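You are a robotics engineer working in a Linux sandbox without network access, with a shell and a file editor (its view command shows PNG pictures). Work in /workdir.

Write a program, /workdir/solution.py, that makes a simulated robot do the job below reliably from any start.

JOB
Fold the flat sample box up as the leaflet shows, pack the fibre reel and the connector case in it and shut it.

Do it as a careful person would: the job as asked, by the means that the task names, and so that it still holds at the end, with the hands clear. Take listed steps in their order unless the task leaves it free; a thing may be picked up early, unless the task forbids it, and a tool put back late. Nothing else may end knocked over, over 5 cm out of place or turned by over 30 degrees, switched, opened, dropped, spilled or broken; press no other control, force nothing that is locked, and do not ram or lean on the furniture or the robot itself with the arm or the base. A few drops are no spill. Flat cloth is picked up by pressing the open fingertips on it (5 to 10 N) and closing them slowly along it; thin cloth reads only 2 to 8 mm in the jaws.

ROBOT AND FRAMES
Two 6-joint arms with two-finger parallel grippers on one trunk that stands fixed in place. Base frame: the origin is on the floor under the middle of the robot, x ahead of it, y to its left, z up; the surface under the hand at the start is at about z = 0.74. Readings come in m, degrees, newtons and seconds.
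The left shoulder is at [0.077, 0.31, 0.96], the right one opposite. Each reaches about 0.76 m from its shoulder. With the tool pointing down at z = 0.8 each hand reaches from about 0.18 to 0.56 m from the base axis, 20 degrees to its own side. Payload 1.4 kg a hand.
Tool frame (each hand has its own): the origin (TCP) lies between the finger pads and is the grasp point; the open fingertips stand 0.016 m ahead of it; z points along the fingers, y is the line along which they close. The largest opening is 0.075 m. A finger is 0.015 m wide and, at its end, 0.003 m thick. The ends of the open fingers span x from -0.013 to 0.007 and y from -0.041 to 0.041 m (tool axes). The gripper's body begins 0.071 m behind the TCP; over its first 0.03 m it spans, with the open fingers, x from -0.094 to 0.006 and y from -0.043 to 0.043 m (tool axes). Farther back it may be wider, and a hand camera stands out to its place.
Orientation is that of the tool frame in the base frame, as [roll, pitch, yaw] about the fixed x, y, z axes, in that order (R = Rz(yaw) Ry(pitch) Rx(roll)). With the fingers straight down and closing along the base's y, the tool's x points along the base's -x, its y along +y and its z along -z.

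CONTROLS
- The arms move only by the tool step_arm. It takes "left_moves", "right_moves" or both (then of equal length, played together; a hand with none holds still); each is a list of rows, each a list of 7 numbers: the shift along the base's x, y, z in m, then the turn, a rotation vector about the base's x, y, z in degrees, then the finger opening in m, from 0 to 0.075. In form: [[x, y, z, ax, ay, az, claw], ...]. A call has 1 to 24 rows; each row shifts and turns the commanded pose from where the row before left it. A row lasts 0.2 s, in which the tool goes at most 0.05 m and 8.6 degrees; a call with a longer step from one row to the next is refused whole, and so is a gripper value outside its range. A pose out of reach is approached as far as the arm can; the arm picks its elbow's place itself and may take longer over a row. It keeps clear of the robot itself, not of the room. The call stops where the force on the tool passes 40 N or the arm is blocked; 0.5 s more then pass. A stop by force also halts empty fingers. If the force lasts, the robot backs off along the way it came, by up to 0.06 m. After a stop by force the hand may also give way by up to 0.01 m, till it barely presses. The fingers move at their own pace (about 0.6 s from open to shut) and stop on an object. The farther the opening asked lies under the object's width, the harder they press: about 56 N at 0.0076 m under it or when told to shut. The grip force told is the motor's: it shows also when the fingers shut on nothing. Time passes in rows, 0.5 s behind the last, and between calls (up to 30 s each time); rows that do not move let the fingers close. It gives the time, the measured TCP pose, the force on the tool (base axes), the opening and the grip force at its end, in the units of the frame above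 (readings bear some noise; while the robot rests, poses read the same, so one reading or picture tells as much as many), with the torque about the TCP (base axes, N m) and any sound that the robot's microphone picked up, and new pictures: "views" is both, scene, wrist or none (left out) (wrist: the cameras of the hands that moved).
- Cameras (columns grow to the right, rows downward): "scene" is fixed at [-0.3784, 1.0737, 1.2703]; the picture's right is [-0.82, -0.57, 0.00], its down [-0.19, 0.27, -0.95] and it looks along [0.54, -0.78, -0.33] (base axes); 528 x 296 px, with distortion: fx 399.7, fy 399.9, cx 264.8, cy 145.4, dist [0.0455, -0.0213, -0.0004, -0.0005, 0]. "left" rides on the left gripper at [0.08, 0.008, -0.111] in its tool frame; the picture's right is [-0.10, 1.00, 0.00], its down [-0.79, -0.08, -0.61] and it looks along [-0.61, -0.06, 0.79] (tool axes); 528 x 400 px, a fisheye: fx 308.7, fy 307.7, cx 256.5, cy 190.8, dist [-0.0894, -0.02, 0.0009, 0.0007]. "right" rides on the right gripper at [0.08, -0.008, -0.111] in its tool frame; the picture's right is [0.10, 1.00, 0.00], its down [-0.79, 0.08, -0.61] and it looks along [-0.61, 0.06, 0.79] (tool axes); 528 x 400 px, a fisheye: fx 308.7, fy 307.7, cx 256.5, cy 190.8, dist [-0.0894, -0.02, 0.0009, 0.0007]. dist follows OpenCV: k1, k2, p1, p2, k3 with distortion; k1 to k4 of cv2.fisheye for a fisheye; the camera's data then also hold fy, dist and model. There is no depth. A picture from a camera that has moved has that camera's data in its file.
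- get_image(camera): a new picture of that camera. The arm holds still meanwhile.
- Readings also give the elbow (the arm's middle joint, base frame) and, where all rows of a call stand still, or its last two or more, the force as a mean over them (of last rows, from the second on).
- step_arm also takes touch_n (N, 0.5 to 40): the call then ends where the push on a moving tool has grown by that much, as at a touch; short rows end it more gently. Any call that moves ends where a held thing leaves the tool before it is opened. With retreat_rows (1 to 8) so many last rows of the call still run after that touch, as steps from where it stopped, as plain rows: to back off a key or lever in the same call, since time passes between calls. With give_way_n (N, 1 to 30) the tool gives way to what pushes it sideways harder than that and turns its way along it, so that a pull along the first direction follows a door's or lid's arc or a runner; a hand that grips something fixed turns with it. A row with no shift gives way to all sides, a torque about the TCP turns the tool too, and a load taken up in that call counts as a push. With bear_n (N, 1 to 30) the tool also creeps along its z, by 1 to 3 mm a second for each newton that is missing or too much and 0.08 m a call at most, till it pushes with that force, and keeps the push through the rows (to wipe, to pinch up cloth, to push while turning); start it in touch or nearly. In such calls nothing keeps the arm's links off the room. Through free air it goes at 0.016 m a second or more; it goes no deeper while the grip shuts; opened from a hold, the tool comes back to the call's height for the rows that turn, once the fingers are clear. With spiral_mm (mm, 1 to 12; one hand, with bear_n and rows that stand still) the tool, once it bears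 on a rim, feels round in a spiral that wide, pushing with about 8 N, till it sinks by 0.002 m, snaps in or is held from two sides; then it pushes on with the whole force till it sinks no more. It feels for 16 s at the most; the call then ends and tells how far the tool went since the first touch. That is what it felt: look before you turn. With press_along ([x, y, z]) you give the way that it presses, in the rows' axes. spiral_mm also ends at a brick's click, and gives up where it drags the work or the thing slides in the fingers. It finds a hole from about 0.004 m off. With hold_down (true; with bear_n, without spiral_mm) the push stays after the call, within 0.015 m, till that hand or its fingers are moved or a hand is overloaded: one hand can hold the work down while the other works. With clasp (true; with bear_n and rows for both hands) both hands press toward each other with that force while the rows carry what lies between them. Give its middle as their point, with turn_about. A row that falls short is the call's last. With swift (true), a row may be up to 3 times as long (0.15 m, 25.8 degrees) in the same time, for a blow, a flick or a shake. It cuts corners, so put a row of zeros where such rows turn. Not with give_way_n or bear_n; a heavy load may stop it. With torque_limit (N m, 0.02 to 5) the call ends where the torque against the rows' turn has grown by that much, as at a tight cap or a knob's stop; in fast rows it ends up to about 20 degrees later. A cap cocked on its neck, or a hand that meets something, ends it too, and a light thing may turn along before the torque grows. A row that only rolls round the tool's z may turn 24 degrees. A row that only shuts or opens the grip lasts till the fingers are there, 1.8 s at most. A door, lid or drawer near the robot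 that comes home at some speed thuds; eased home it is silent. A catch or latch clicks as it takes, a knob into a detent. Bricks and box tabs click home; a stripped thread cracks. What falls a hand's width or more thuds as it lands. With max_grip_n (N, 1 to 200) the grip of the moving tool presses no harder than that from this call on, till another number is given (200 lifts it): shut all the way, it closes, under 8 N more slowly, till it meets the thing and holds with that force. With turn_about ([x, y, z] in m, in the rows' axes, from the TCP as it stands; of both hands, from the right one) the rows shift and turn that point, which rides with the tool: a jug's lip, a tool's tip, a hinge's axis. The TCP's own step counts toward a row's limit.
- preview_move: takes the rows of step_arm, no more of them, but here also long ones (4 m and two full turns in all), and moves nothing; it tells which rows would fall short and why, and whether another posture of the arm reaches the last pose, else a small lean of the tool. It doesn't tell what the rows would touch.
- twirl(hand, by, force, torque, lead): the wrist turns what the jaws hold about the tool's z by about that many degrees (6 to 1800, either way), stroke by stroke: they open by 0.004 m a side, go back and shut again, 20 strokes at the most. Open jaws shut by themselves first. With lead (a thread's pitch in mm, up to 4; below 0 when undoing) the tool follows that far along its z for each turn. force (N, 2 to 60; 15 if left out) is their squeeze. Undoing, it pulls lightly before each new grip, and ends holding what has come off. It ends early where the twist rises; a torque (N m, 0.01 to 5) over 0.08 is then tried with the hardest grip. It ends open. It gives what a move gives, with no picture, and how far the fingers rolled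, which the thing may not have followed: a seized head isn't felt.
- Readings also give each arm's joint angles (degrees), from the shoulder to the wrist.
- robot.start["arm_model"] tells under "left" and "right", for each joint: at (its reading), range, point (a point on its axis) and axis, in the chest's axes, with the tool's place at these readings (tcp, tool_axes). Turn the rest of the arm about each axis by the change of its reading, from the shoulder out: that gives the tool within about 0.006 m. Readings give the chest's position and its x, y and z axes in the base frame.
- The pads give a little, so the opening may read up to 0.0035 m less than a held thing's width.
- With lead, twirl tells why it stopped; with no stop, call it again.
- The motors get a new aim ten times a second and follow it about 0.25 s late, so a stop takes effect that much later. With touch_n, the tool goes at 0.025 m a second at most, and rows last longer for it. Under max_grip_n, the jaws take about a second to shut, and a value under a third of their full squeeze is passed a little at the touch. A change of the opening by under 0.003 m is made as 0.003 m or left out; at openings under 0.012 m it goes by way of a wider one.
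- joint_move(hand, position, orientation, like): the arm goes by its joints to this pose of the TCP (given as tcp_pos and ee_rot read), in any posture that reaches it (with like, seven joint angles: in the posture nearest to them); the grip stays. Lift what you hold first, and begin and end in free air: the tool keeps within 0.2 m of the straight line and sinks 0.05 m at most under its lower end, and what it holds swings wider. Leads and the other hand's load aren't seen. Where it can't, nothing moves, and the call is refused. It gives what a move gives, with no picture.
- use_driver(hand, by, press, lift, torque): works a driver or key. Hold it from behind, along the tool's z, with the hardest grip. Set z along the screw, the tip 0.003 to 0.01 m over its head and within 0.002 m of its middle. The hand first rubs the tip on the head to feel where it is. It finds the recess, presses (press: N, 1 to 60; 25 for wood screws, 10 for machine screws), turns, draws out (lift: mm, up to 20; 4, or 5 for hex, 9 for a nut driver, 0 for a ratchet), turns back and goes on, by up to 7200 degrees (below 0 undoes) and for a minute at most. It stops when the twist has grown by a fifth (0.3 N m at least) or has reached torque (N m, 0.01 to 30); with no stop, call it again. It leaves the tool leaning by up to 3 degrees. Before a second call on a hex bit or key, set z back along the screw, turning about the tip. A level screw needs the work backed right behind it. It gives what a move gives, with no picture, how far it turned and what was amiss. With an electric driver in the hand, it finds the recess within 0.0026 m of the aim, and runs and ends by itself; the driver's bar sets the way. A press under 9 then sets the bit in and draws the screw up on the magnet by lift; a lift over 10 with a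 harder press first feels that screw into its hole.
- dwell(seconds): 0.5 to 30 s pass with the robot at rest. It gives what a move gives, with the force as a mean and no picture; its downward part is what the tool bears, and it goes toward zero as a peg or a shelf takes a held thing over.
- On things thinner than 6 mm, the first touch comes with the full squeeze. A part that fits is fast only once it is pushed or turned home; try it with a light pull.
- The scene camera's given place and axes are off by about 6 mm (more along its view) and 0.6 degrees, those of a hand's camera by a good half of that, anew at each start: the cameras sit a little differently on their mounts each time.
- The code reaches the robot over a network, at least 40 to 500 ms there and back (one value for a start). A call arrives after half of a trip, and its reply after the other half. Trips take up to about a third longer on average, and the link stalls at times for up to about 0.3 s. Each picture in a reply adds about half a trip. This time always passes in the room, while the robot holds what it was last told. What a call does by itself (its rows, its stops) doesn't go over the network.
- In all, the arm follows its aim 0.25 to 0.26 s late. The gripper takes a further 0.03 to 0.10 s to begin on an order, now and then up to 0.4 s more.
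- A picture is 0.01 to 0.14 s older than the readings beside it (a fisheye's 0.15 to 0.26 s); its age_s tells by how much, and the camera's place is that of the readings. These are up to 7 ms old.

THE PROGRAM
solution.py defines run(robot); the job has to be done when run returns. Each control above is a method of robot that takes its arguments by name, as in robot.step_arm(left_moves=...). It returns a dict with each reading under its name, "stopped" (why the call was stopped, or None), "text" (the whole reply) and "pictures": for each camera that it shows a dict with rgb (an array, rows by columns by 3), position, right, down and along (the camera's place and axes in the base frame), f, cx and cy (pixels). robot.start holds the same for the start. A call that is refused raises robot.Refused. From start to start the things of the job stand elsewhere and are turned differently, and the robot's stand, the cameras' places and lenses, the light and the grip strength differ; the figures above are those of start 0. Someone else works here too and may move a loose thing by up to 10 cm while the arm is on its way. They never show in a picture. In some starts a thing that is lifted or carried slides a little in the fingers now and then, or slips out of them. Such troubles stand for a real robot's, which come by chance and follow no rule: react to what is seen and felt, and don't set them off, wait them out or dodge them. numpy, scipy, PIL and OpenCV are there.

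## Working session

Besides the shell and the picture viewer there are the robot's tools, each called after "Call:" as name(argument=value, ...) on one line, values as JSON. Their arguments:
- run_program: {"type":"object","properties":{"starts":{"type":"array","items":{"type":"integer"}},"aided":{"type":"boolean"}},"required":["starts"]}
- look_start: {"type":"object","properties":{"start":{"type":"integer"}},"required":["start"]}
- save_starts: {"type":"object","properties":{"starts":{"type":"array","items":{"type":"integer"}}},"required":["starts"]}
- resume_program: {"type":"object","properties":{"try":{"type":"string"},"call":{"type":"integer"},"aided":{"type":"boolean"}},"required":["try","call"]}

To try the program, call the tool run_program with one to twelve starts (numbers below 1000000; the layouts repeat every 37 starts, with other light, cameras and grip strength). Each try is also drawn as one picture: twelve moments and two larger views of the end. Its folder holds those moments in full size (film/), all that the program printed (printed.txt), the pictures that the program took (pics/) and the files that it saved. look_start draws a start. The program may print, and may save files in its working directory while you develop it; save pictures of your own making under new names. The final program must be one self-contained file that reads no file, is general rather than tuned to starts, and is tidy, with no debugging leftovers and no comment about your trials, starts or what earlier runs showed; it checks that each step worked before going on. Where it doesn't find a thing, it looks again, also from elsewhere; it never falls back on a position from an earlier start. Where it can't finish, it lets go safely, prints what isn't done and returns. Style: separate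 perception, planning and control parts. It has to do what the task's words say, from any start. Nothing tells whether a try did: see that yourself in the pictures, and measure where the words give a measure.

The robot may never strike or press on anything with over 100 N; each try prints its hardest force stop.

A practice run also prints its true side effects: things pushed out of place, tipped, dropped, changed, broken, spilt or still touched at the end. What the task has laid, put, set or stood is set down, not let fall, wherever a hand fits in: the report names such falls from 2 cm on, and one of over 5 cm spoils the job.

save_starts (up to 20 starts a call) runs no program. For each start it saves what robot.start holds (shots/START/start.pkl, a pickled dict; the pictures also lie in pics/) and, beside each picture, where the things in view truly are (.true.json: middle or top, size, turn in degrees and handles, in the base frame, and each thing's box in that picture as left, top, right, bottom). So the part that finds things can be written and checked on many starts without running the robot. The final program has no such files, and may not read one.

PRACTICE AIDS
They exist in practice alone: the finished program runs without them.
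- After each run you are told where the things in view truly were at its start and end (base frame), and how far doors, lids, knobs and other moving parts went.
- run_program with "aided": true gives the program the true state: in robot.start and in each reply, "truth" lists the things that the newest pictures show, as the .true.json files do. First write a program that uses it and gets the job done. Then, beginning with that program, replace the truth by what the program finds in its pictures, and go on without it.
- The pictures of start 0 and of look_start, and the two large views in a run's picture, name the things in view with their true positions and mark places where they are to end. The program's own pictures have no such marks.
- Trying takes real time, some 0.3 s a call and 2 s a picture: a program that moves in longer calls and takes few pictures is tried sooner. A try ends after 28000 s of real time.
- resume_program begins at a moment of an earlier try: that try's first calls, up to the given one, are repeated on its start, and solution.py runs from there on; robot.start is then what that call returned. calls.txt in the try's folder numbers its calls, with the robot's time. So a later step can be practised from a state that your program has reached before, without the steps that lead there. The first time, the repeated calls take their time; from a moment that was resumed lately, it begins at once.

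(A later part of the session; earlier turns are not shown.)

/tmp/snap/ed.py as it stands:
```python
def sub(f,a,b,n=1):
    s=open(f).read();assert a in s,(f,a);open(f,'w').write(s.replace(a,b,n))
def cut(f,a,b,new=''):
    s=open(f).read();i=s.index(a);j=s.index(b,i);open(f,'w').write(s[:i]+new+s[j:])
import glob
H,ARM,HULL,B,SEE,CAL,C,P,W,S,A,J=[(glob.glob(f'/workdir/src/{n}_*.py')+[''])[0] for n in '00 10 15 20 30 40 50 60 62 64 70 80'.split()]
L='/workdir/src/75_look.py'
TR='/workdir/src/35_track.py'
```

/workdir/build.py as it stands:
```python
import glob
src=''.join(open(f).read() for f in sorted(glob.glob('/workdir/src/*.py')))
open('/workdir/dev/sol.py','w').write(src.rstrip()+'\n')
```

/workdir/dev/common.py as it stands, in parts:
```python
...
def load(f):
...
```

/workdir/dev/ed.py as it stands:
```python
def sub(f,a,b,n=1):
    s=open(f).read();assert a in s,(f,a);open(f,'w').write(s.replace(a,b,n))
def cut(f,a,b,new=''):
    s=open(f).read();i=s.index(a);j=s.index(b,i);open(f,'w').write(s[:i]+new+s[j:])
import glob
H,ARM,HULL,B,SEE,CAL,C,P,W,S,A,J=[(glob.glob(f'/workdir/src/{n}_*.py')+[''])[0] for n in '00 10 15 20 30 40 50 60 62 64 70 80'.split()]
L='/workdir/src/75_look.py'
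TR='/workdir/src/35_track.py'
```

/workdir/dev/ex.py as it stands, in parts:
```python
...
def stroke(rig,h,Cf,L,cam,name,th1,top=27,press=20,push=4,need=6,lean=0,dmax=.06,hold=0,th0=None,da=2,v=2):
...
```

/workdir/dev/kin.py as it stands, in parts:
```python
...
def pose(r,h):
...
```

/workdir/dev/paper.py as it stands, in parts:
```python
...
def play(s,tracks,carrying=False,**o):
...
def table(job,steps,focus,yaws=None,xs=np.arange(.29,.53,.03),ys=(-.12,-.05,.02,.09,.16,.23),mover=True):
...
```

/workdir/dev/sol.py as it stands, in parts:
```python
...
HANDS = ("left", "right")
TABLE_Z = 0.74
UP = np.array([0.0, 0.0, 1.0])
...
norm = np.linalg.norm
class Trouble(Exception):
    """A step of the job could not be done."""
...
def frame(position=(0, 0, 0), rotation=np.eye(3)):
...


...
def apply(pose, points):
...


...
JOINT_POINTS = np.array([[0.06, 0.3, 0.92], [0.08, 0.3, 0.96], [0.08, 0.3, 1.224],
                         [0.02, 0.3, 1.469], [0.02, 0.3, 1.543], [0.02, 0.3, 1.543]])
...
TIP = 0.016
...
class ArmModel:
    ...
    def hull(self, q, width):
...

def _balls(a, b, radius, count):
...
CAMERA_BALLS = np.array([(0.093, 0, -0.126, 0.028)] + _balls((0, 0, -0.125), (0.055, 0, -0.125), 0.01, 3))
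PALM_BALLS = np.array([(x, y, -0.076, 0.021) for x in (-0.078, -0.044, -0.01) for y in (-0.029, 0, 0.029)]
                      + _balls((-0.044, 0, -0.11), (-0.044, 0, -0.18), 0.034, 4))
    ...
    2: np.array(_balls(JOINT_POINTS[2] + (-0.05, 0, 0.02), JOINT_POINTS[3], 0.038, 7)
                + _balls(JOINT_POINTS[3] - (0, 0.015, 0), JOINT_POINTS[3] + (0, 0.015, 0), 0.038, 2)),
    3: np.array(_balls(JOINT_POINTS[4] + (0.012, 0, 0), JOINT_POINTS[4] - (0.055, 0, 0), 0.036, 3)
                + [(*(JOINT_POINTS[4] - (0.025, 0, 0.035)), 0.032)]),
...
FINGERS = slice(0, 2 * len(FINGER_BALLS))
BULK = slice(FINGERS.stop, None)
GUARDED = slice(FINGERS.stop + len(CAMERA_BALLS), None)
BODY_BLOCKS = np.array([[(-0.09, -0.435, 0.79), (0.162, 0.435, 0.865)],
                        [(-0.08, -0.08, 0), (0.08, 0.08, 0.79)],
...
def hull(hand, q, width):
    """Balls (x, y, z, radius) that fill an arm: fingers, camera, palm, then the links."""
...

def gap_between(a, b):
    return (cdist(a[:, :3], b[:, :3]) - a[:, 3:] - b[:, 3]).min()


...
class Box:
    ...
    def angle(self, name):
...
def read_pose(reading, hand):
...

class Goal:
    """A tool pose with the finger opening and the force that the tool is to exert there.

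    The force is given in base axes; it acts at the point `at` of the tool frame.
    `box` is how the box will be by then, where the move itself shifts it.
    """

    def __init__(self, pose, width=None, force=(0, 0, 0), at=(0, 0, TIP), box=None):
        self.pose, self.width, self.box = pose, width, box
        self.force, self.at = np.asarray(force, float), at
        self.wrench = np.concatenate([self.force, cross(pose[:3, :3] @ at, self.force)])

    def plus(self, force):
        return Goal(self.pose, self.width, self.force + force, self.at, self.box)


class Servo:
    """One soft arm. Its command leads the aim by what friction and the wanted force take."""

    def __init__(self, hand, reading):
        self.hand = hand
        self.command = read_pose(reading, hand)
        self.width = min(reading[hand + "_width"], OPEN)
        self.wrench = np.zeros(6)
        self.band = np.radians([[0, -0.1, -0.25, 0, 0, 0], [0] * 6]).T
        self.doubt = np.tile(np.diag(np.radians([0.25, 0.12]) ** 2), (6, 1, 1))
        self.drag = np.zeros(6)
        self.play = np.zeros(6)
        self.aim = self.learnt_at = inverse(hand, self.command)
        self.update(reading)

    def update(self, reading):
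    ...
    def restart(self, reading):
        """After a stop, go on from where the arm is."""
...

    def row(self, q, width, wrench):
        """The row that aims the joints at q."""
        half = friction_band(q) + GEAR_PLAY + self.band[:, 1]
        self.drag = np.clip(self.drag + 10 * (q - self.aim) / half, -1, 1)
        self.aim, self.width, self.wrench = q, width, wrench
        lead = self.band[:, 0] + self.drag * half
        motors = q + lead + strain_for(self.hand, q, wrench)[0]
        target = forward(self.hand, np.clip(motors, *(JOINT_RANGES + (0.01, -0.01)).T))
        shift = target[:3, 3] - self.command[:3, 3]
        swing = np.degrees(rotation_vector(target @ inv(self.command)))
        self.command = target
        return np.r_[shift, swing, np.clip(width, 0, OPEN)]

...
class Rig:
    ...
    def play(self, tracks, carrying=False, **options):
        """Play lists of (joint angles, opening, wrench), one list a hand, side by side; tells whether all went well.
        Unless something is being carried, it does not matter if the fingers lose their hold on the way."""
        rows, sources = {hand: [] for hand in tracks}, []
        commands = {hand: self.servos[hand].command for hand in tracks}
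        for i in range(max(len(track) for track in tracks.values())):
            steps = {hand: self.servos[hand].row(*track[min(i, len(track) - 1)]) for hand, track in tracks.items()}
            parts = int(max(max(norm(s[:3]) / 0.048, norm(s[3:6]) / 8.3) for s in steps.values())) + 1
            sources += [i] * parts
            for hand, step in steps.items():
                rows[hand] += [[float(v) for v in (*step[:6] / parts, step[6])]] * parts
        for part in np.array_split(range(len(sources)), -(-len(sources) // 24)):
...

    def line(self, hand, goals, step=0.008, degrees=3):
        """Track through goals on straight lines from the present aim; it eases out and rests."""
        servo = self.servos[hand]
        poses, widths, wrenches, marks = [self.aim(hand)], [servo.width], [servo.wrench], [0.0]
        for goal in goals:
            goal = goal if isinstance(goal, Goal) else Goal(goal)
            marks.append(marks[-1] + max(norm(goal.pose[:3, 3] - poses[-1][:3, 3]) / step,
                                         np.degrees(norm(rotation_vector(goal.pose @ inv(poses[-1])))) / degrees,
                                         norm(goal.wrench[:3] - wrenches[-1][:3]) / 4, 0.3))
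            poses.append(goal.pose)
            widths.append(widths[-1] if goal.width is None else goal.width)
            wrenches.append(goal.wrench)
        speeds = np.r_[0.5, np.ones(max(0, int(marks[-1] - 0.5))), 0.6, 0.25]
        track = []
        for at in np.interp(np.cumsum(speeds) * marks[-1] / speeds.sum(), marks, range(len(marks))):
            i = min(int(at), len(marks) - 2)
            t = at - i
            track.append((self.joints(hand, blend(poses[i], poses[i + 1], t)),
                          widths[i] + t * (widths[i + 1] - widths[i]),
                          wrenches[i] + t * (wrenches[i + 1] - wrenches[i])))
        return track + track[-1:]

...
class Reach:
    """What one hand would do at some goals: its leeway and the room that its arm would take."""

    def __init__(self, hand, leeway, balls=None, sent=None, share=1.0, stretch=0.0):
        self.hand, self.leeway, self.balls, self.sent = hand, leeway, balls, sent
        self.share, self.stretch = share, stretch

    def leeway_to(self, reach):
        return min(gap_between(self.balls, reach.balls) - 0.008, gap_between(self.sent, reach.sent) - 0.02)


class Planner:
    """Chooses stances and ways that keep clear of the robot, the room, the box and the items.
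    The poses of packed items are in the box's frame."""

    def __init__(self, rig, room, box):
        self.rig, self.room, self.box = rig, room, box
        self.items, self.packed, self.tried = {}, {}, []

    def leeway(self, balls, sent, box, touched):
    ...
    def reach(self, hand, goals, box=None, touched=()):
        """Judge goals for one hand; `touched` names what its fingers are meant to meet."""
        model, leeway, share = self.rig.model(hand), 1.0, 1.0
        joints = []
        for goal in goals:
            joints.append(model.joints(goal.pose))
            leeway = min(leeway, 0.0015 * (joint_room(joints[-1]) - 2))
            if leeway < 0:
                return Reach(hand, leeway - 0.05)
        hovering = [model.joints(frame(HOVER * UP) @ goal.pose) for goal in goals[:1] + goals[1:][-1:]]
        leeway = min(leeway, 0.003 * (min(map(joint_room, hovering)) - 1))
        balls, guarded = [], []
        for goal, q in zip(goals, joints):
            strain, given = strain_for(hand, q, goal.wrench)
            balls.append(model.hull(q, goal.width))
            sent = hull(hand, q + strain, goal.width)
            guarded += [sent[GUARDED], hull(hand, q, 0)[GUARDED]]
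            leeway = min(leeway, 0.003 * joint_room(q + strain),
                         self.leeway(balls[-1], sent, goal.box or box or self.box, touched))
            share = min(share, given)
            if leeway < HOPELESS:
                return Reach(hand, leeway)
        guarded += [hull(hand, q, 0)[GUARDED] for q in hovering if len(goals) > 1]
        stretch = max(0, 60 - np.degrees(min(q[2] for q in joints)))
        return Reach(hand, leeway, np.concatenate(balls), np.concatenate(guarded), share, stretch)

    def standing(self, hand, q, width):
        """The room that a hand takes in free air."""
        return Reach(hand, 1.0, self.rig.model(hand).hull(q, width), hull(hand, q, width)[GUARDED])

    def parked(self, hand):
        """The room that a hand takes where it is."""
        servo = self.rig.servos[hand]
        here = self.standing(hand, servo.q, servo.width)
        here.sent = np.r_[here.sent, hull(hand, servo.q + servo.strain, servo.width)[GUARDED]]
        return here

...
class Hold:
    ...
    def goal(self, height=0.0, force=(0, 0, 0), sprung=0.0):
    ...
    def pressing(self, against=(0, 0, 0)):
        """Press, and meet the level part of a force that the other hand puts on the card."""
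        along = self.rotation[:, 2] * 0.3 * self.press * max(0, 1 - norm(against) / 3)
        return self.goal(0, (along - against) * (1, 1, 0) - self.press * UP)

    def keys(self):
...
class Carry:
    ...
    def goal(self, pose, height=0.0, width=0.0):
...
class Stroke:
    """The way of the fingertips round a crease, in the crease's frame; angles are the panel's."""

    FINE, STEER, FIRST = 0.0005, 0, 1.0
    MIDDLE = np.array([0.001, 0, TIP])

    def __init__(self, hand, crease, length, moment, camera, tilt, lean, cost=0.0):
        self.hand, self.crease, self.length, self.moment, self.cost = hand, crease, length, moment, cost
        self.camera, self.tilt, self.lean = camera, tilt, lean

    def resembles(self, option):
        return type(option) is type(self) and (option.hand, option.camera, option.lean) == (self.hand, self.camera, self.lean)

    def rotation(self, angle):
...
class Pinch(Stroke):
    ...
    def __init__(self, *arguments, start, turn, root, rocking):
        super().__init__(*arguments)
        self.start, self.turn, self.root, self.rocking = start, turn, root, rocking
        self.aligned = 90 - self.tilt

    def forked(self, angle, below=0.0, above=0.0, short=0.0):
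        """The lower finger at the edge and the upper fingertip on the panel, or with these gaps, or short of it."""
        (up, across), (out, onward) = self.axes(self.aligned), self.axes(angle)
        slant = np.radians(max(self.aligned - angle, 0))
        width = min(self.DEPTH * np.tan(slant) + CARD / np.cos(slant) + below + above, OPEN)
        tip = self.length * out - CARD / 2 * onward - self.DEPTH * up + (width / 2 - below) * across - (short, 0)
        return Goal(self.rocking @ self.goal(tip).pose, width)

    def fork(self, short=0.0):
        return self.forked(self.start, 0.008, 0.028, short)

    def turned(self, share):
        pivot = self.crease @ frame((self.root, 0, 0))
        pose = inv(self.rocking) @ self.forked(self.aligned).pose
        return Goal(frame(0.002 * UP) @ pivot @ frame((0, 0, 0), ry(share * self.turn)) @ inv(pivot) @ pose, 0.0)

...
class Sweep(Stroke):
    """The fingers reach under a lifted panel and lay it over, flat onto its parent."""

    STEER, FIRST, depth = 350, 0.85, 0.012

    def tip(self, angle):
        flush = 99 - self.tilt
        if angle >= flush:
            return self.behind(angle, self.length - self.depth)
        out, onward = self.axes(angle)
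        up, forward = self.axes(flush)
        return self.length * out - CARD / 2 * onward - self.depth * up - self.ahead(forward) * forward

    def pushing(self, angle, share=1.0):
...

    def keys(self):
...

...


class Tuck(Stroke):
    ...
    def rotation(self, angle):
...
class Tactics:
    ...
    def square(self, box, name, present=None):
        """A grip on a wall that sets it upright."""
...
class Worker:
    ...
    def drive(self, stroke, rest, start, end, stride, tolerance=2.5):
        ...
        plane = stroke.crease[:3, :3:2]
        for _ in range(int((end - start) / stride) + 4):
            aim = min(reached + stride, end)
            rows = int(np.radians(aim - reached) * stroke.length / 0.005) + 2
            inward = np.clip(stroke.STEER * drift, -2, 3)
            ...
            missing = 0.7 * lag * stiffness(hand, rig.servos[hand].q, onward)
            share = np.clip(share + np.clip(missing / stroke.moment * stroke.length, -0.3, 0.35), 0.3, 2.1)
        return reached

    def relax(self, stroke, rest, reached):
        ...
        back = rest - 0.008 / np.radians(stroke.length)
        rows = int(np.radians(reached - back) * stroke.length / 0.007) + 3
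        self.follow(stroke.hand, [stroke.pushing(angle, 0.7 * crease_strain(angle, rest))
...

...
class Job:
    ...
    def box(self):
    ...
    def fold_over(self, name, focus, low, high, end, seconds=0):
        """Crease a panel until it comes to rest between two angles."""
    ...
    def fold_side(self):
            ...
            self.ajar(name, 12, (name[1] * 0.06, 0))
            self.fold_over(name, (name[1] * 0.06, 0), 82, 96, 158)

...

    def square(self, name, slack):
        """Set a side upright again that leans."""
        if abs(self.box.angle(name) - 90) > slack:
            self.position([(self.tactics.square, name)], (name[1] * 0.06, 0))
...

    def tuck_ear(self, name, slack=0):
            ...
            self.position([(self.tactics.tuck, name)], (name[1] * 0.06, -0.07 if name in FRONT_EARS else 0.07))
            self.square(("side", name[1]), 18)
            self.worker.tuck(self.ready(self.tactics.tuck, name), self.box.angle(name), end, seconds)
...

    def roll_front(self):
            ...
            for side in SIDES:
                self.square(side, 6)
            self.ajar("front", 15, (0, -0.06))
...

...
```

```bash
cd /workdir; cat dev/ev.py | head -40; cat dev/e4.py; cat solution.py; cat src/00_head.py | head -40
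```

```text
"""ev.py RUN..: context of each upset, trouble and repeated stroke"""
import sys,re,glob
W=int(next((a[2:] for a in sys.argv if a.startswith('w=')),130))
for f in sorted(g for r in sys.argv[1:] for g in glob.glob(f'/workdir/runs/{r}*/full.txt')):
    t=re.sub(r' +',' ',open(f).read().replace('\n',' ')).replace(' | ','|').replace(' None','')
    t=re.sub(r'stopped in row (\d+) \((\w)\w+ hand\): the (\w+ \w+ \w+).*?\[\]',r'STOP\2\1 \3',t);t=re.sub(r"None \['(\w)\w+ +row (\d+) \(row \d+: (.{20}).*?'\]|\['(\w)\w+ +row (\d+) \(row \d+: (.{20}).*?'\]",r'SHORT\1\2\3\4\5\6',t)
    t=re.sub(r'\[\d+\] [^|]*?err','',t);last=-999
    for m in re.finditer(r'!!|Trouble',t):
        if m.start()-last<W*.6: continue
        last=m.start();step=re.findall(r'== (\d+)',t[:last])[-1];plan=(re.findall(r'(\w+:\w\([^)]*\)|Carry:\w|transfer \w+)',t[:last]) or [''])[-1]
        print(f[14:-9].replace('_start',' '),'S'+step,plan,'::',t[max(0,last-W//2):last+W])
"""full job in dev with the real tracker; compares with the truth and saves the observations"""
import sys; sys.path.insert(0,'/workdir/dev')
from h import *
import h as H, sol
from dj import TN,tfolds,tpose,titem,fmt,note,state,WATCH
OBS=[];MODE={};CUR={}
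SH={k:SHORT[v] for k,v in TN.items()}
def raw(p): return dict(rgb=p.rgb,pose=p.pose,hand=p.hand,focal=p.focal,centre=p.centre,data=p.data,hidden=np.packbits(p.hidden))
def install():
    oi=Tracker.__init__
    def init(s,before,expected,worked,rocked): CUR.update(before=(before.pose,before.folds),prior=(expected.pose,expected.folds),worked=list(worked),rocked=rocked,pics=[],fresh=set());oi(s,before,expected,worked,rocked)
    Tracker.__init__=init
    of=Tracker.fit
    def fit(s,p): CUR['pics'].append(raw(p));CUR['fresh']|=set(H.SPY.fresh);return of(s,p)
    Tracker.fit=fit
    oo=Lookout.observe
    def observe(s,folds=(),name=None,**k):
        try: return oo(s,folds,name,**k)
        finally:
          if CUR.get('pics') and 'flat sample box' in H.SPY.truth:
            snap('scene') if MODE.get('scene') else 0
            F=CUR['fresh']|set(H.SPY.fresh);b=s.planner.box;t=Box(s.off@tpose(),tfolds())
            OBS.append(dict(CUR,n=H.SPY.n,name=name or next(iter(folds),None),true=(t.pose,t.folds),fresh=F,packed={k:v.pose for k,v in s.planner.packed.items()}));CUR.clear()
            e=1000*(b.pose-t.pose)[:2,3];ey=np.degrees(wrap(heading(b.pose)-heading(t.pose)))
            o=[f"{SH[n]}={t.angle(n):.0f}"+(f"{b.angle(n)-t.angle(n):+.0f}" if abs(b.angle(n)-t.angle(n))>2.5 else '') for n in CREASES if 'flat sample box '+TN[n] in F and (abs(t.angle(n))>2.5 or abs(b.angle(n))>4)]
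            print(f'\n[{H.SPY.n}]',*o,t.pose[:2,3].round(3),f'{np.degrees(heading(t.pose)):.0f} err {e[0]:.0f},{e[1]:.0f},{ey:.1f}',end=' ',flush=True)
    Lookout.observe=observe
    old=Lookout.survey
    def survey(s):
        s.off=IDENTITY
        if 'flat sample box' not in H.SPY.truth: return old(s)
        old(s);T0=tpose();s.off=s.rig.calibration.place@inv(T0);r=s.planner.room
        print('off',(1000*(s.rig.calibration.place-T0)[:2,3]).round(1),round(np.degrees(heading(s.off)),1),'edge',r.edge[0,3].round(3),'leaf',r.leaflet[:2,3].round(3),round(np.degrees(heading(r.leaflet))))
    Lookout.survey=survey
install()
def watch_for(f):
    n=getattr(f,'args',[None])[0] if getattr(f,'args',None) else None
    WATCH[:]=[n] if n in PANELS else {'roll_front':['front','rim','inner'],'raise_back':['back','lid'],'shut':['back','lid','flap'],'fold_side':SIDES}.get(getattr(f,'__name__',''),['lid'])
class Tee:
    def __init__(s): s.f=open('full.txt','w');s.o=sys.stdout
    def write(s,t): s.f.write(t);s.f.flush()
    def flush(s): pass
def go(robot,upto=99,verbose=False):
    out=sys.stdout
    if not verbose: sys.stdout=Tee()
    spy,job,label=begin(robot);t0=time.time();c0=time.process_time();brief=[];spy.maxbad=25
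    try:
        if job is None: job=Job(spy);spy.rig=job.rig;label='-1'
        for i,(n,f) in enumerate(job.steps()):
            if i<=int(label): continue
            if i>upto: break
            print(f'\n== {i} {n}');watch_for(f);assert job.attempt(n,f),'GAVE UP';print();job.lookout.pictures=job.lookout.pictures*(i==0);ck(job,str(i));brief=[f'{i}:{spy.n}']
        if upto>=15: job.worker.withdraw();spy.dwell(seconds=25);snap('scene');state('final')
    except BaseException: traceback.print_exc(limit=-3,file=sys.stdout);brief.append(traceback.format_exc(limit=-1)[-160:])
    finally:
        sys.stdout=out;pickle.dump(OBS,open('obs.pkl','wb'))
        print(*brief,f'bad {spy.nbad} real {time.time()-t0:.0f} cpu {time.process_time()-c0:.0f}')
        if 'flat sample box' in spy.truth: state('end')
        for e in spy.log: e[3].pop('pictures',0)
        finish()
import sys; sys.path.insert(0,'/workdir/dev')
from e4 import *
def run(robot):
    MODE['scene']=True
    go(robot,15)
"""Fold the flat sample box, pack the fibre reel and the connector case, and shut the lid.

Parts: geometry, models of the arm and of the box, perception, calibration, control,
planning, and the job itself. Lengths are in metres, poses are 4x4 matrices.
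"""
import math
import re
from contextlib import contextmanager, suppress
from copy import copy
from functools import partial, reduce
from itertools import product

import cv2
import numpy as np
from scipy.ndimage import map_coordinates, maximum_filter1d
from scipy.optimize import least_squares
from scipy.spatial import ConvexHull
from scipy.spatial.distance import cdist
from scipy.spatial.transform import Rotation

HANDS = ("left", "right")
TABLE_Z = 0.74
UP = np.array([0.0, 0.0, 1.0])
IDENTITY = np.eye(4)
inv = np.linalg.inv
norm = np.linalg.norm


class Trouble(Exception):
    """A step of the job could not be done."""


# ---------------------------------------------------------------------------
# Geometry
# ---------------------------------------------------------------------------

def turn(axis, angle):
    """Rotation matrix about a unit axis, angle in radians."""
    x, y, z = map(float, axis)
    c, s = math.cos(angle), math.sin(angle)
```

```bash
cd /workdir; cat > dev/oor.py <<'E'
import pickle,glob,re,sys,collections
seen=collections.Counter()
for f in sorted(glob.glob('runs/09[1-4]*/log.pkl')):
    try: log=pickle.load(open(f,'rb'))
    except Exception as e: print(f,e); continue
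    for i,e in enumerate(log):
        r=[x for x in e if isinstance(x,dict) and 'text' in x]
        if not r: continue
        t=r[0]['text']
        if 'out of reach' in t or r[0].get('stopped'):
            l=[x for x in t.split('\n') if 'out of reach' in x or 'stopped' in x]
            key=re.sub(r'[\d.]+','N',' | '.join(l))
            if seen[key]<1: print(f[5:17],i,repr(r[0].get('stopped')),' | '.join(l)[:420])
            seen[key]+=1
print(sorted(seen.values()))
E
python3 dev/oor.py
```

```text
091_start37/ 23 None right hand out of reach, approached as far as the arm can: row 4 (row 4: joint 4 at its end (1 is at the shoulder); short by 0.013 m and 0.0 degrees)
092_start40/ 424 'stopped in row 8 (left hand): the force on the tool passed its limit at 40 N (the readings are from after the stop); the commanded pose is now the measured one' stopped in row 8 (left hand): the force on the tool passed its limit at 40 N (the readings are from after the stop); the commanded pose is now the measured one
092_start46/ 453 None left hand out of reach, approached as far as the arm can: row 11 (row 11: the arm would meet the other arm; short by 0.009 m and 5.0 degrees)
093_start37/ 243 'stopped in row 2 (right hand): the force on the tool passed its limit at 40 N (the readings are from after the stop); the commanded pose is now the measured one' stopped in row 2 (right hand): the force on the tool passed its limit at 40 N (the readings are from after the stop); the commanded pose is now the measured one
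093_start37/ 607 'stopped in row 10 (right hand): the held thing left the tool; the commanded pose is now the measured one' stopped in row 10 (right hand): the held thing left the tool; the commanded pose is now the measured one
093_start44/ 622 None right hand out of reach, approached as far as the arm can: row 6 (row 6: the arm would meet the other arm; short by 0.018 m and 6.0 degrees)
093_start47/ 463 'stopped in row 4 (left hand): the held thing left the tool; the commanded pose is now the measured one' stopped in row 4 (left hand): the held thing left the tool; the commanded pose is now the measured one
093_start58/ 644 None left hand out of reach, approached as far as the arm can: row 8 (row 8: joint 4 at its end (1 is at the shoulder); short by 0.021 m and 2.0 degrees)
093_start62/ 235 'stopped in row 5 (right hand): the arm was blocked (hand on something outside); the commanded pose is now the measured one' stopped in row 5 (right hand): the arm was blocked (hand on something outside); the commanded pose is now the measured one
093_start66/ 266 'stopped in row 4 (right hand): the arm was blocked; the commanded pose is now the measured one' stopped in row 4 (right hand): the arm was blocked; the commanded pose is now the measured one
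093_start72/ 573 'stopped in row 16 (left hand): the arm was blocked (hand on something outside); the commanded pose is now the measured one' stopped in row 16 (left hand): the arm was blocked (hand on something outside); the commanded pose is now the measured one
[1, 1, 1, 1, 2, 4, 4, 7, 7, 10, 15]
```

```bash
cd /workdir; grep -n "maxbad" -A3 dev/h.py | head -20; grep -n "GUARDED\|\.sent" src/*.py dev/paper.py | grep -v "^src/60\|^src/15"; grep -n "restart\|Tracker(" src/*.py dev/*.py | grep -v "^dev/sol.py"
```

```text
14:        if s.nbad>s.maxbad: raise SystemExit('too many')
15:    maxbad=6
16-    def __getattr__(s,name):
17-        def call(**kw):
18-            r=getattr(s.r,name)(**kw);s.n+=1;s.note(r)
dev/paper.py:37:        g={'arms':gap_between(P['left'].balls,P['right'].balls),'guard':gap_between(P['left'].sent,P['right'].sent)-.012}
dev/paper.py:39:            g['leaf']=min(g.get('leaf',1),pl.room.leaflet_gap(P[h].balls));g['body']=min(g.get('body',1),min(gap_to_block(P[h].sent,*b) for b in BODY_BLOCKS)-.01)
src/50_ctl.py:57:    def restart(self, reading):
src/50_ctl.py:140:                    self.servos[hand].restart(self.reading)
src/50_ctl.py:148:            (servo.restart if upset and hand in tracks else servo.update)(self.reading)
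src/75_look.py:101:        tracker, pictures = Tracker(before, planner.box, folds, rocked), []
dev/tt.py:12:        true=Box(*o['true']);c=time.process_time();t=Tracker(Box(*o['before']),Box(*o['prior']),o['worked'],o['rocked'])
```

```bash
cd /workdir; cat dev/paper.py; cat dev/tt.py
```

```text
"""ideal robot: finds planning failures. usage: paper.py [-v] starts..."""
import sys,os,pickle,time,traceback;sys.path.insert(0,'/workdir/dev')
os.environ['OMP_NUM_THREADS']=os.environ['OPENBLAS_NUM_THREADS']='1'
import numpy as np,sol,common
from sol import *
from dj import fmt
np.set_printoptions(suppress=True,linewidth=200,precision=3)
V='-v' in sys.argv
def layout(n):
    f=f'/tmp/lay{n}.pkl'
    if not os.path.exists(f):
        st=pickle.load(open(f'/workdir/shots/{n}/start.pkl','rb'));T=common.truth(n)
        P={k:Picture(v) for k,v in st['pictures'].items()}
        edge=find_edge([P['left'],P['right']])[0];leaf=find_leaflet([P['scene']])[0]
        it={}
        for k,w in(('reel','fibre reel'),('case','connector case')):
            if w in T: it[k]=on_table(*T[w]['centre'][:2],np.radians(T[w]['yaw']))
            else: it[k]=find_item(Item(k,on_table(.45,-.2,0)),list(P.values()),True)[0];print(n,'no truth for',k,it[k] is not None)
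        box=common.boxpose(T) if 'flat sample box' in T else search_blank(list(P.values()))[0]
        pickle.dump((st,edge,leaf,it,box),open(f,'wb'))
    return pickle.load(open(f,'rb'))
class Bot:
    def __init__(s,st): s.start=st
    def dwell(s,seconds): pass
    Refused=KeyError
class Pic:
    pass
LOG=[];S={}
def play(s,tracks,carrying=False,**o):
    S['rows']+=max(map(len,tracks.values()));S['calls']+=1
    pl=S['job'].planner
    n=max(map(len,tracks.values()))
    for i in list(range(0,n,3))+[n-1]:
        for h,t in tracks.items():
            q,w,wr=t[min(i,len(t)-1)];v=s.servos[h];v.aim=v.q=q;v.width=w;v.wrench=wr;v.strain=strain_for(h,q,wr)[0]
        P={h:pl.parked(h) for h in HANDS}
        g={'arms':gap_between(P['left'].balls,P['right'].balls),'guard':gap_between(P['left'].sent,P['right'].sent)-.012}
        for h in tracks:
            g['leaf']=min(g.get('leaf',1),pl.room.leaflet_gap(P[h].balls));g['body']=min(g.get('body',1),min(gap_to_block(P[h].sent,*b) for b in BODY_BLOCKS)-.01)
            g['item']=min([g.get('item',1)]+[it.gap(P[h].balls)+.003 for it in pl.items.values() if it is not S.get('item')])
        for k,x in g.items():
            if x<0: S['hits'][S['step'],k]=min(S['hits'].get((S['step'],k),0),round(1000*x))
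    s.clicks+=2
    return True
Rig.play=play
Rig.width=lambda s,h:max(s.servos[h].width,S['item'].size[1] if S.get('item') and S.get('held') else .003)
Rig.settle=lambda s,*a,**k:None
Servo.learn=lambda s:None
_dn=Job.draw_near
def dn(s,item):
    S['item']=item;S['moves']+=1
    l=Lookout.locate;Lookout.locate=lambda s,i,p=():None
    try: _dn(s,item)
    finally: S['item']=None;Lookout.locate=l
Job.draw_near=dn
def look(s,h):
    p=Pic();p.hand=h;p.pose=s.camera(h,s.servos[h].q);return p
Rig.look=look
class FT:
    def __init__(s,before,expected,*a): s.box=expected;s.doubts={n:1 for n in CREASES}
    def fit(s,p): return s
    def quality(s,n=None): return 1
sol.Tracker=FT
sol.find_item=lambda item,p,anywhere=False:(S['items'][item.name] if anywhere else item.pose,1)
sol.plan_view=lambda *a:(np.ones((200,200),np.float32),np.array([.15,-.67]))
_tr=Worker.transfer
def tr(s,m):
    S['item']=m.item;S['held']=True
    try: return _tr(s,m)
    finally: S['item']=None;S['held']=False
Worker.transfer=tr
def note(s,*w):
    if w[0] in('plan','position','transfer'):
        if V: print('  ',*map(fmt,w))
        if w[0] in('plan','transfer'): S['worst']=min(S['worst'],w[2])
        if w[0]=='position' and w[2] is not None: S['moves']+=1
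        if w[0]=='transfer' and w[5]>60: S['high']=max(S.get('high',0),round(w[5]))
Worker.note=note
def make(n):
    st,edge,leaf,it,box=layout(n);leaf[0,3]=max(.53,leaf[0,3]-float(os.environ.get('LEAF',.03)));edge[0,3]=leaf[0,3]-.365;edge[0,3]=min(edge[0,3],box[0,3]-.13,*[p[0,3]-.05 for p in it.values()]);job=Job(Bot(st));pl=job.planner;pl.room=Room(edge,leaf);pl.box=Box(box)
    S.clear();S.update(job=job,rows=0,calls=0,hits={},items=it,step=0)
    for v in job.rig.servos.values(): v.strain=np.zeros(6)
    for h in HANDS: job.worker.retire(h)
    job.lookout.pictures=[0]
    S['hits']={}
    return job
def one(n,upto=99):
    job=make(n);out=[];c0=time.process_time();b=job.box.pose;r=job.planner.room
    head=f"{n}: {b[0,3]:.2f},{b[1,3]:.2f},{np.degrees(heading(b)):.0f} e{r.edge[0,3]:.2f} L{r.leaflet[0,3]:.2f},{r.leaflet[1,3]:.2f} |"
    for i,(name,f) in enumerate(job.steps()):
        if i==0: continue
        if i>upto: break
        S.update(step=i,worst=99,moves=0)
        if V: print('==',i,name)
        try: f()
        except Trouble as e:
            out.append(f'FAIL {i} {e}');
            if V: traceback.print_exc(limit=-4)
            break
        except Exception as e: out.append(f'CRASH {i} '+traceback.format_exc(limit=-1)[35:].replace('\n',' ')[:200]);break
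        if S['worst']<5 or S['moves']: out.append(f"{i}:{'m'*S['moves']}"+(f"{S['worst']:.0f}" if S['worst']<5 else ''))
    print(head,*out,f"| {S['calls']}c {S['rows']//5}s cpu{time.process_time()-c0:.0f}",*[f'{k[1]}{k[0]}:{v}' for k,v in S['hits'].items()],f"high{S['high']}" if 'high' in S else '',flush=True)
    return job
if __name__=='__main__':
    A=[a for a in sys.argv[1:] if a[0]!='-'];upto=next((int(a[2:]) for a in sys.argv if a[:2]=='-u'),99)
    N=[int(a) for a in A] or range(37)
    if len(N)==1: one(N[0],upto)
    else:
        from multiprocessing import Pool
        Pool(2).starmap(one,[(n,upto) for n in N],1)
def table(job,steps,focus,yaws=None,xs=np.arange(.29,.53,.03),ys=(-.12,-.05,.02,.09,.16,.23),mover=True):
    t=job.tactics;b=job.box
    for yaw in yaws or [np.degrees(heading(b.pose))]:
        print('yaw',round(yaw),'cols y',ys)
        for x in xs:
            row=[]
            for y in ys:
                p=on_table(x,y,np.radians(yaw))@frame((-focus[0],-focus[1],0));c=b.at(p);r=t.room_for(c)
                row.append(f'r{1000*r:.0f}' if r<.012 else '/'.join(f'{max(-99,1000*m(c,n).worth):.0f}' for m,n in steps)+(f'|{max(-99,1000*t.mover(b,p)[0]):.0f}' if mover else ''))
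            print(f'{x:.2f}',*[f'{s:>11}' for s in row])
"""tracker test: tt.py run... [-v] [-n=call,...] [-t=deg]"""
from ob import *
import time
from dj import TN
from h import SHORT
SH={k:SHORT[v] for k,v in TN.items()}
TH=next((float(a[3:]) for a in sys.argv if a[:3]=='-t='),5)
def test(run,only=None,V=False):
    out=[];ims=[];E=[]
    for o in obs(run):
        if only and o['n'] not in only: continue
        true=Box(*o['true']);c=time.process_time();t=Tracker(Box(*o['before']),Box(*o['prior']),o['worked'],o['rocked'])
        for r in o['pics']: f=t.fit(pic(r))
        e=t.state_of(f.box)-t.state_of(true);e[2]=(e[2]+180)%360-180;e=e*([True]*3+['flat sample box '+TN[n] in o['fresh'] for n in CREASES]);E.append(np.r_[e,f.quality()])
        bad=[f"{SH[n]}{true.angle(n):.0f}{e[3+i]:+.0f}s{f.doubts[n]:.0f}"+'*'*(n in o['worked']) for i,n in enumerate(CREASES) if abs(e[3+i])>(TH if n not in('rim','inner') else 22)]
        if V or only or bad or norm(e[:2])>6 or abs(e[2])>1.5: out.append(f"{run} {o['n']} {len(o['pics'])}p{'R'*o['rocked']} e{e[:3].round(0)} q{100*f.quality():.0f} "+' '.join(bad))
        if only:
            for s in t.sights: p=s.picture;p.pose=inv(s.view);ims.append(draw(p,lying(f.box,o['rocked'])))
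    E=np.array(E);out.append(f"{run} n={len(E)} med {np.median(E[:,:3],0)} sd {E[:,:3].std(0)} q {np.percentile(E[:,-1],[0,10,50])}")
    if ims: common.save("/tmp/v.png",cv2.resize(common.grid(ims,2),None,fx=0.6,fy=0.6,interpolation=cv2.INTER_AREA))
    return '\n'.join(out)
if __name__=='__main__':
    R=[a for a in sys.argv[1:] if a[0]!='-'];only=next(([int(x) for x in a[3:].split(',')] for a in sys.argv if a[:3]=='-n='),None)
    from multiprocessing import Pool
    print(*Pool(2).starmap(test,[(r,only,'-v' in sys.argv) for r in R],1),sep='\n')
```

```bash
cd /workdir; cp -r src old/bk/src_094; cat > /tmp/e1.py <<'E'
import sys;sys.path.insert(0,'/workdir/dev')
from ed import *
# A: bookkeeping
sub(C,'''        self.play = np.zeros(6)
        self.aim = self''','''        self.play, self.slack = np.zeros(6), False
        self.aim = self''')
cut(C,'    def restart(self, reading):','    def row(self','''    def restart(self):
        """After a halt, go on from where the arm is."""
        self.aim, self.drag, self.wrench, self.slack = self.q, np.zeros(6), np.zeros(6), False

''')
sub(C,"        self.aim, self.width, self.wrench = q, width, wrench\n","        self.aim, self.width, self.wrench, self.slack = q, width, wrench, False\n")
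sub(C,'''class Goal:''','''class Halt:
    """Whether a call ended early, in which row, and because of which hands."""

    def __init__(self, reading):
        self.stop = str(reading["stopped"] or "")
        self.shortfalls = {hand: [float(each) for each in details] for hand, *details in re.findall(
            r"(left|right) hand out of reach.*?row (\\d+).*?short by ([\\d.]+) m and ([\\d.]+) deg", reading["text"])}
        self.hands = [hand for hand in HANDS if hand in self.shortfalls or hand + " hand" in self.stop] or HANDS * bool(self.stop)
        rows = [int(row) for row in re.findall(r"row (\\d+)", self.stop)] + [int(each[0]) for each in self.shortfalls.values()]
        self.row = min(rows, default=0)

    def done(self, hand, row):
        """As much of its last row as a hand has done."""
        if hand not in self.shortfalls:
            return row
        size, missed = np.array([1000 * norm(row[:3]), norm(row[3:6])]), np.multiply(self.shortfalls[hand][1:], (1000, 1))
        return np.multiply(row, max(0, 1 - missed @ size / (size @ size + 1e-9)))


class Goal:''')
cut(C,'''        rows, sources = {hand: [] for hand in tracks}, []''','    def line(self','''        tracks = {hand: tracks.get(hand, [(servo.aim, servo.width, servo.wrench)])
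                  for hand, servo in self.servos.items() if hand in tracks or servo.slack}
        count = max(map(len, tracks.values()))
        tracks = {hand: track + track[-1:] * (count - len(track)) for hand, track in tracks.items()}
        commands = {hand: self.servos[hand].command for hand in tracks}
        rows, sources = self.rows_for(tracks)
        for part in np.array_split(range(len(sources)), -(-len(sources) // 24)):
            try:
                self.reading = self.robot.step_arm(
                    **{hand + "_moves": [moves[i] for i in part] for hand, moves in rows.items()}, **options)
            except self.robot.Refused as refusal:
                for hand, command in commands.items():
                    self.servos[hand].command = reduce(after_row, rows[hand][:part[0]], command)
                    self.servos[hand].update(self.reading)
                    self.servos[hand].restart()
                raise Trouble(f"a move was refused ({refusal})")
            self.clicks += str(self.reading.get("heard")).count("click")
            halt = Halt(self.reading)
            if halt.hands:
                break
        last = part[min(halt.row, len(part)) - 1]
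        for hand, servo in self.servos.items():
            if halt.hands and hand in tracks:
                servo.aim, servo.width, servo.wrench = tracks[hand][sources[last]]
                servo.command = reduce(after_row, [*rows[hand][:last], halt.done(hand, rows[hand][last])], commands[hand])
            if halt.stop:
                servo.command, servo.slack = read_pose(self.reading, hand), True
            servo.update(self.reading)
            if hand in halt.hands:
                servo.restart()
        if "held thing left" in halt.stop and not carrying:
            return self.play({hand: track[sources[last]:] + track[-1:] for hand, track in tracks.items()}, True, **options)
        return not halt.hands

    def rows_for(self, tracks):
        """The rows of step_arm for each hand, and the entry of the tracks that each row belongs to."""
        rows, sources = {hand: [] for hand in tracks}, []
        for i, entries in enumerate(zip(*tracks.values())):
            steps = {hand: self.servos[hand].row(*entry) for hand, entry in zip(tracks, entries)}
            parts = int(max(max(norm(step[:3]) / 0.048, norm(step[3:6]) / 8.3) for step in steps.values())) + 1
            sources += [i] * parts
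            for hand, step in steps.items():
                rows[hand] += [[float(value) for value in (*step[:6] / parts, step[6])]] * parts
        return rows, sources

''')
sub(C,'''"""One soft arm. Its command leads the aim by what friction and the wanted force take."""''',
'''"""One soft arm. Its command leads the aim by what friction and the wanted force take.
    It is slack when a stop of the other arm has taken that lead away."""''')
# B: guard
sub(HULL,'''                + _balls(JOINT_POINTS[3] - (0, 0.015, 0), JOINT_POINTS[3] + (0, 0.015, 0), 0.038, 2)),''',
'''                + _balls(JOINT_POINTS[3] - (0, 0.015, 0), JOINT_POINTS[3] + (0, 0.015, 0), 0.038, 2)
                + [(*(JOINT_POINTS[2] + (-0.03, -0.045, 0.062)), 0.038)]),''')
sub(HULL,'''GUARDED = slice(FINGERS.stop + len(CAMERA_BALLS), None)
''','''CAMERA = slice(FINGERS.stop, FINGERS.stop + 1)
GUARDED = slice(FINGERS.stop + len(CAMERA_BALLS), None)
LINKS = slice(GUARDED.start + len(PALM_BALLS), None)
# parts of two arms that the robot itself keeps apart, and by how much
GUARDS = ((GUARDED, GUARDED, 0.02), (CAMERA, LINKS, 0.012), (LINKS, CAMERA, 0.012))
''')
sub(HULL,'''def gap_between(a, b):
''','''def gap_between(a, b):
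    a, b = a.reshape(-1, 4), b.reshape(-1, 4)
''')
cut(P,'    """What one hand would do at some goals','class Planner','''    """What one hand would do at some goals: its leeway, and the hulls of its arm where it is and where it is sent."""

    def __init__(self, hand, leeway, balls=None, sent=(), share=1.0, stretch=0.0):
        self.hand, self.leeway, self.balls, self.sent = hand, leeway, balls, np.array(sent)
        self.share, self.stretch = share, stretch

    def leeway_to(self, reach):
        gaps = [gap_between(self.sent[:, own], reach.sent[:, others]) - margin for own, others, margin in GUARDS]
        return min(*gaps, gap_between(self.balls, reach.balls) - 0.008)


''')
sub(P,"guarded += [sent[GUARDED], hull(hand, q, 0)[GUARDED]]","guarded += [sent, hull(hand, q, 0)]")
sub(P,"guarded += [hull(hand, q, 0)[GUARDED] for q","guarded += [hull(hand, q, 0) for q")
sub(P,"np.concatenate(balls), np.concatenate(guarded), share","np.concatenate(balls), guarded, share")
sub(P,"hull(q, width), hull(hand, q, width)[GUARDED])","hull(q, width), [hull(hand, q, width)])")
sub(P,"here.sent = np.r_[here.sent, hull(hand, servo.q + servo.strain, servo.width)[GUARDED]]","here.sent = np.r_[here.sent, [hull(hand, servo.q + servo.strain, servo.width)]]")
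# C: sweeps
sub(W,"    FINE, STEER, FIRST = 0.0005, 0, 1.0\n","    FINE, STEER, FIRST, UTMOST = 0.0005, 0, 1.0, 2.1\n")
sub(W,"    STEER, FIRST, depth = 350, 0.85, 0.012\n","    STEER, FIRST, UTMOST, depth = 350, 0.85, 3.0, 0.012\n")
sub(A,"for _ in range(int((end - start) / stride) + 4):","for _ in range(int(max(end - start, 0) / stride + 2 * stroke.UTMOST)):")
sub(A,"rows = int(np.radians(aim - reached) * stroke.length / 0.005) + 2","rows = int(np.radians(abs(aim - reached)) * stroke.length / 0.005) + 2")
sub(A,"-0.3, 0.35), 0.3, 2.1)","-0.3, 0.35), 0.3,\n                            np.interp(reached, (110, 140), (Stroke.UTMOST, stroke.UTMOST)))")
sub(A,"rows = int(np.radians(reached - back) * stroke.length / 0.007) + 3","rows = int(np.radians(abs(reached - back)) * stroke.length / 0.007) + 3")
sub(W,'''        along = self.rotation[:, 2] * 0.3 * self.press * max(0, 1 - norm(against) / 3)
        return self.goal(0, (along - against) * (1, 1, 0) - self.press * UP)''','''        along = self.rotation[:, 2] * 0.3 * self.press * max(0, 1 - norm(against) / 3)
        level = (along - against) * (1, 1, 0)
        return self.goal(0, level / max(1, norm(level) / 6) - self.press * UP)''')
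sub(J,"self.fold_over(name, (name[1] * 0.06, 0), 82, 96, 158)","self.fold_over(name, (name[1] * 0.06, 0), 85, 99, 165, 6)")
sub(J,'''    def square(self, name, slack):
        """Set a side upright again that leans."""
        if abs(self.box.angle(name) - 90) > slack:''','''    def square(self, name, outward, inward):
        """Set a side upright again that leans by more than so many degrees."""
        if not -outward < self.box.angle(name) - 90 < inward:''')
sub(J,'self.square(("side", name[1]), 18)','self.square(("side", name[1]), 18, 8)')
sub(J,'self.square(side, 6)','self.square(side, 4, 6)')
# D: pinch clearance
cut(W,'''        return Goal(self.rocking @ self.goal(tip).pose, width)

    def fork''','    def turned','''        pose = self.rocking @ self.goal(tip).pose
        return Goal(pose @ frame((0, 0, -self.too_low(pose, width))), width)

    @staticmethod
    def too_low(pose, width):
        """How far open fingers have to draw back to keep clear of the table."""
        tips = apply(pose, np.array(list(product((-0.005, 0.007), (-width / 2 - 0.003, width / 2 + 0.003), [TIP]))))
        return min(max(0, TABLE_Z + 0.005 - tips[:, 2].min()) / -pose[2, 2], 0.007)

    def fork(self, short=0.0):
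        return self.forked(self.start, 0.008, 0.028, short)

''')
sub(W,'''        self.aligned = 90 - self.tilt

    def forked''','''        self.aligned = 90 - self.tilt
        fork = self.fork()
        self.cost += 0.7 * self.too_low(fork.pose @ frame((0, 0, 0.004)), fork.width)

    def forked''')
E
python3 /tmp/e1.py; sed -i "s/gap_between(P\['left'\].sent,P\['right'\].sent)-.012/P['left'].leeway_to(P['right'])+.008/; s/gap_to_block(P\[h\].sent,\*b)/gap_to_block(P[h].sent[:,GUARDED].reshape(-1,4),*b)/" dev/paper.py; python3 build.py
```

```text
(no output)
```

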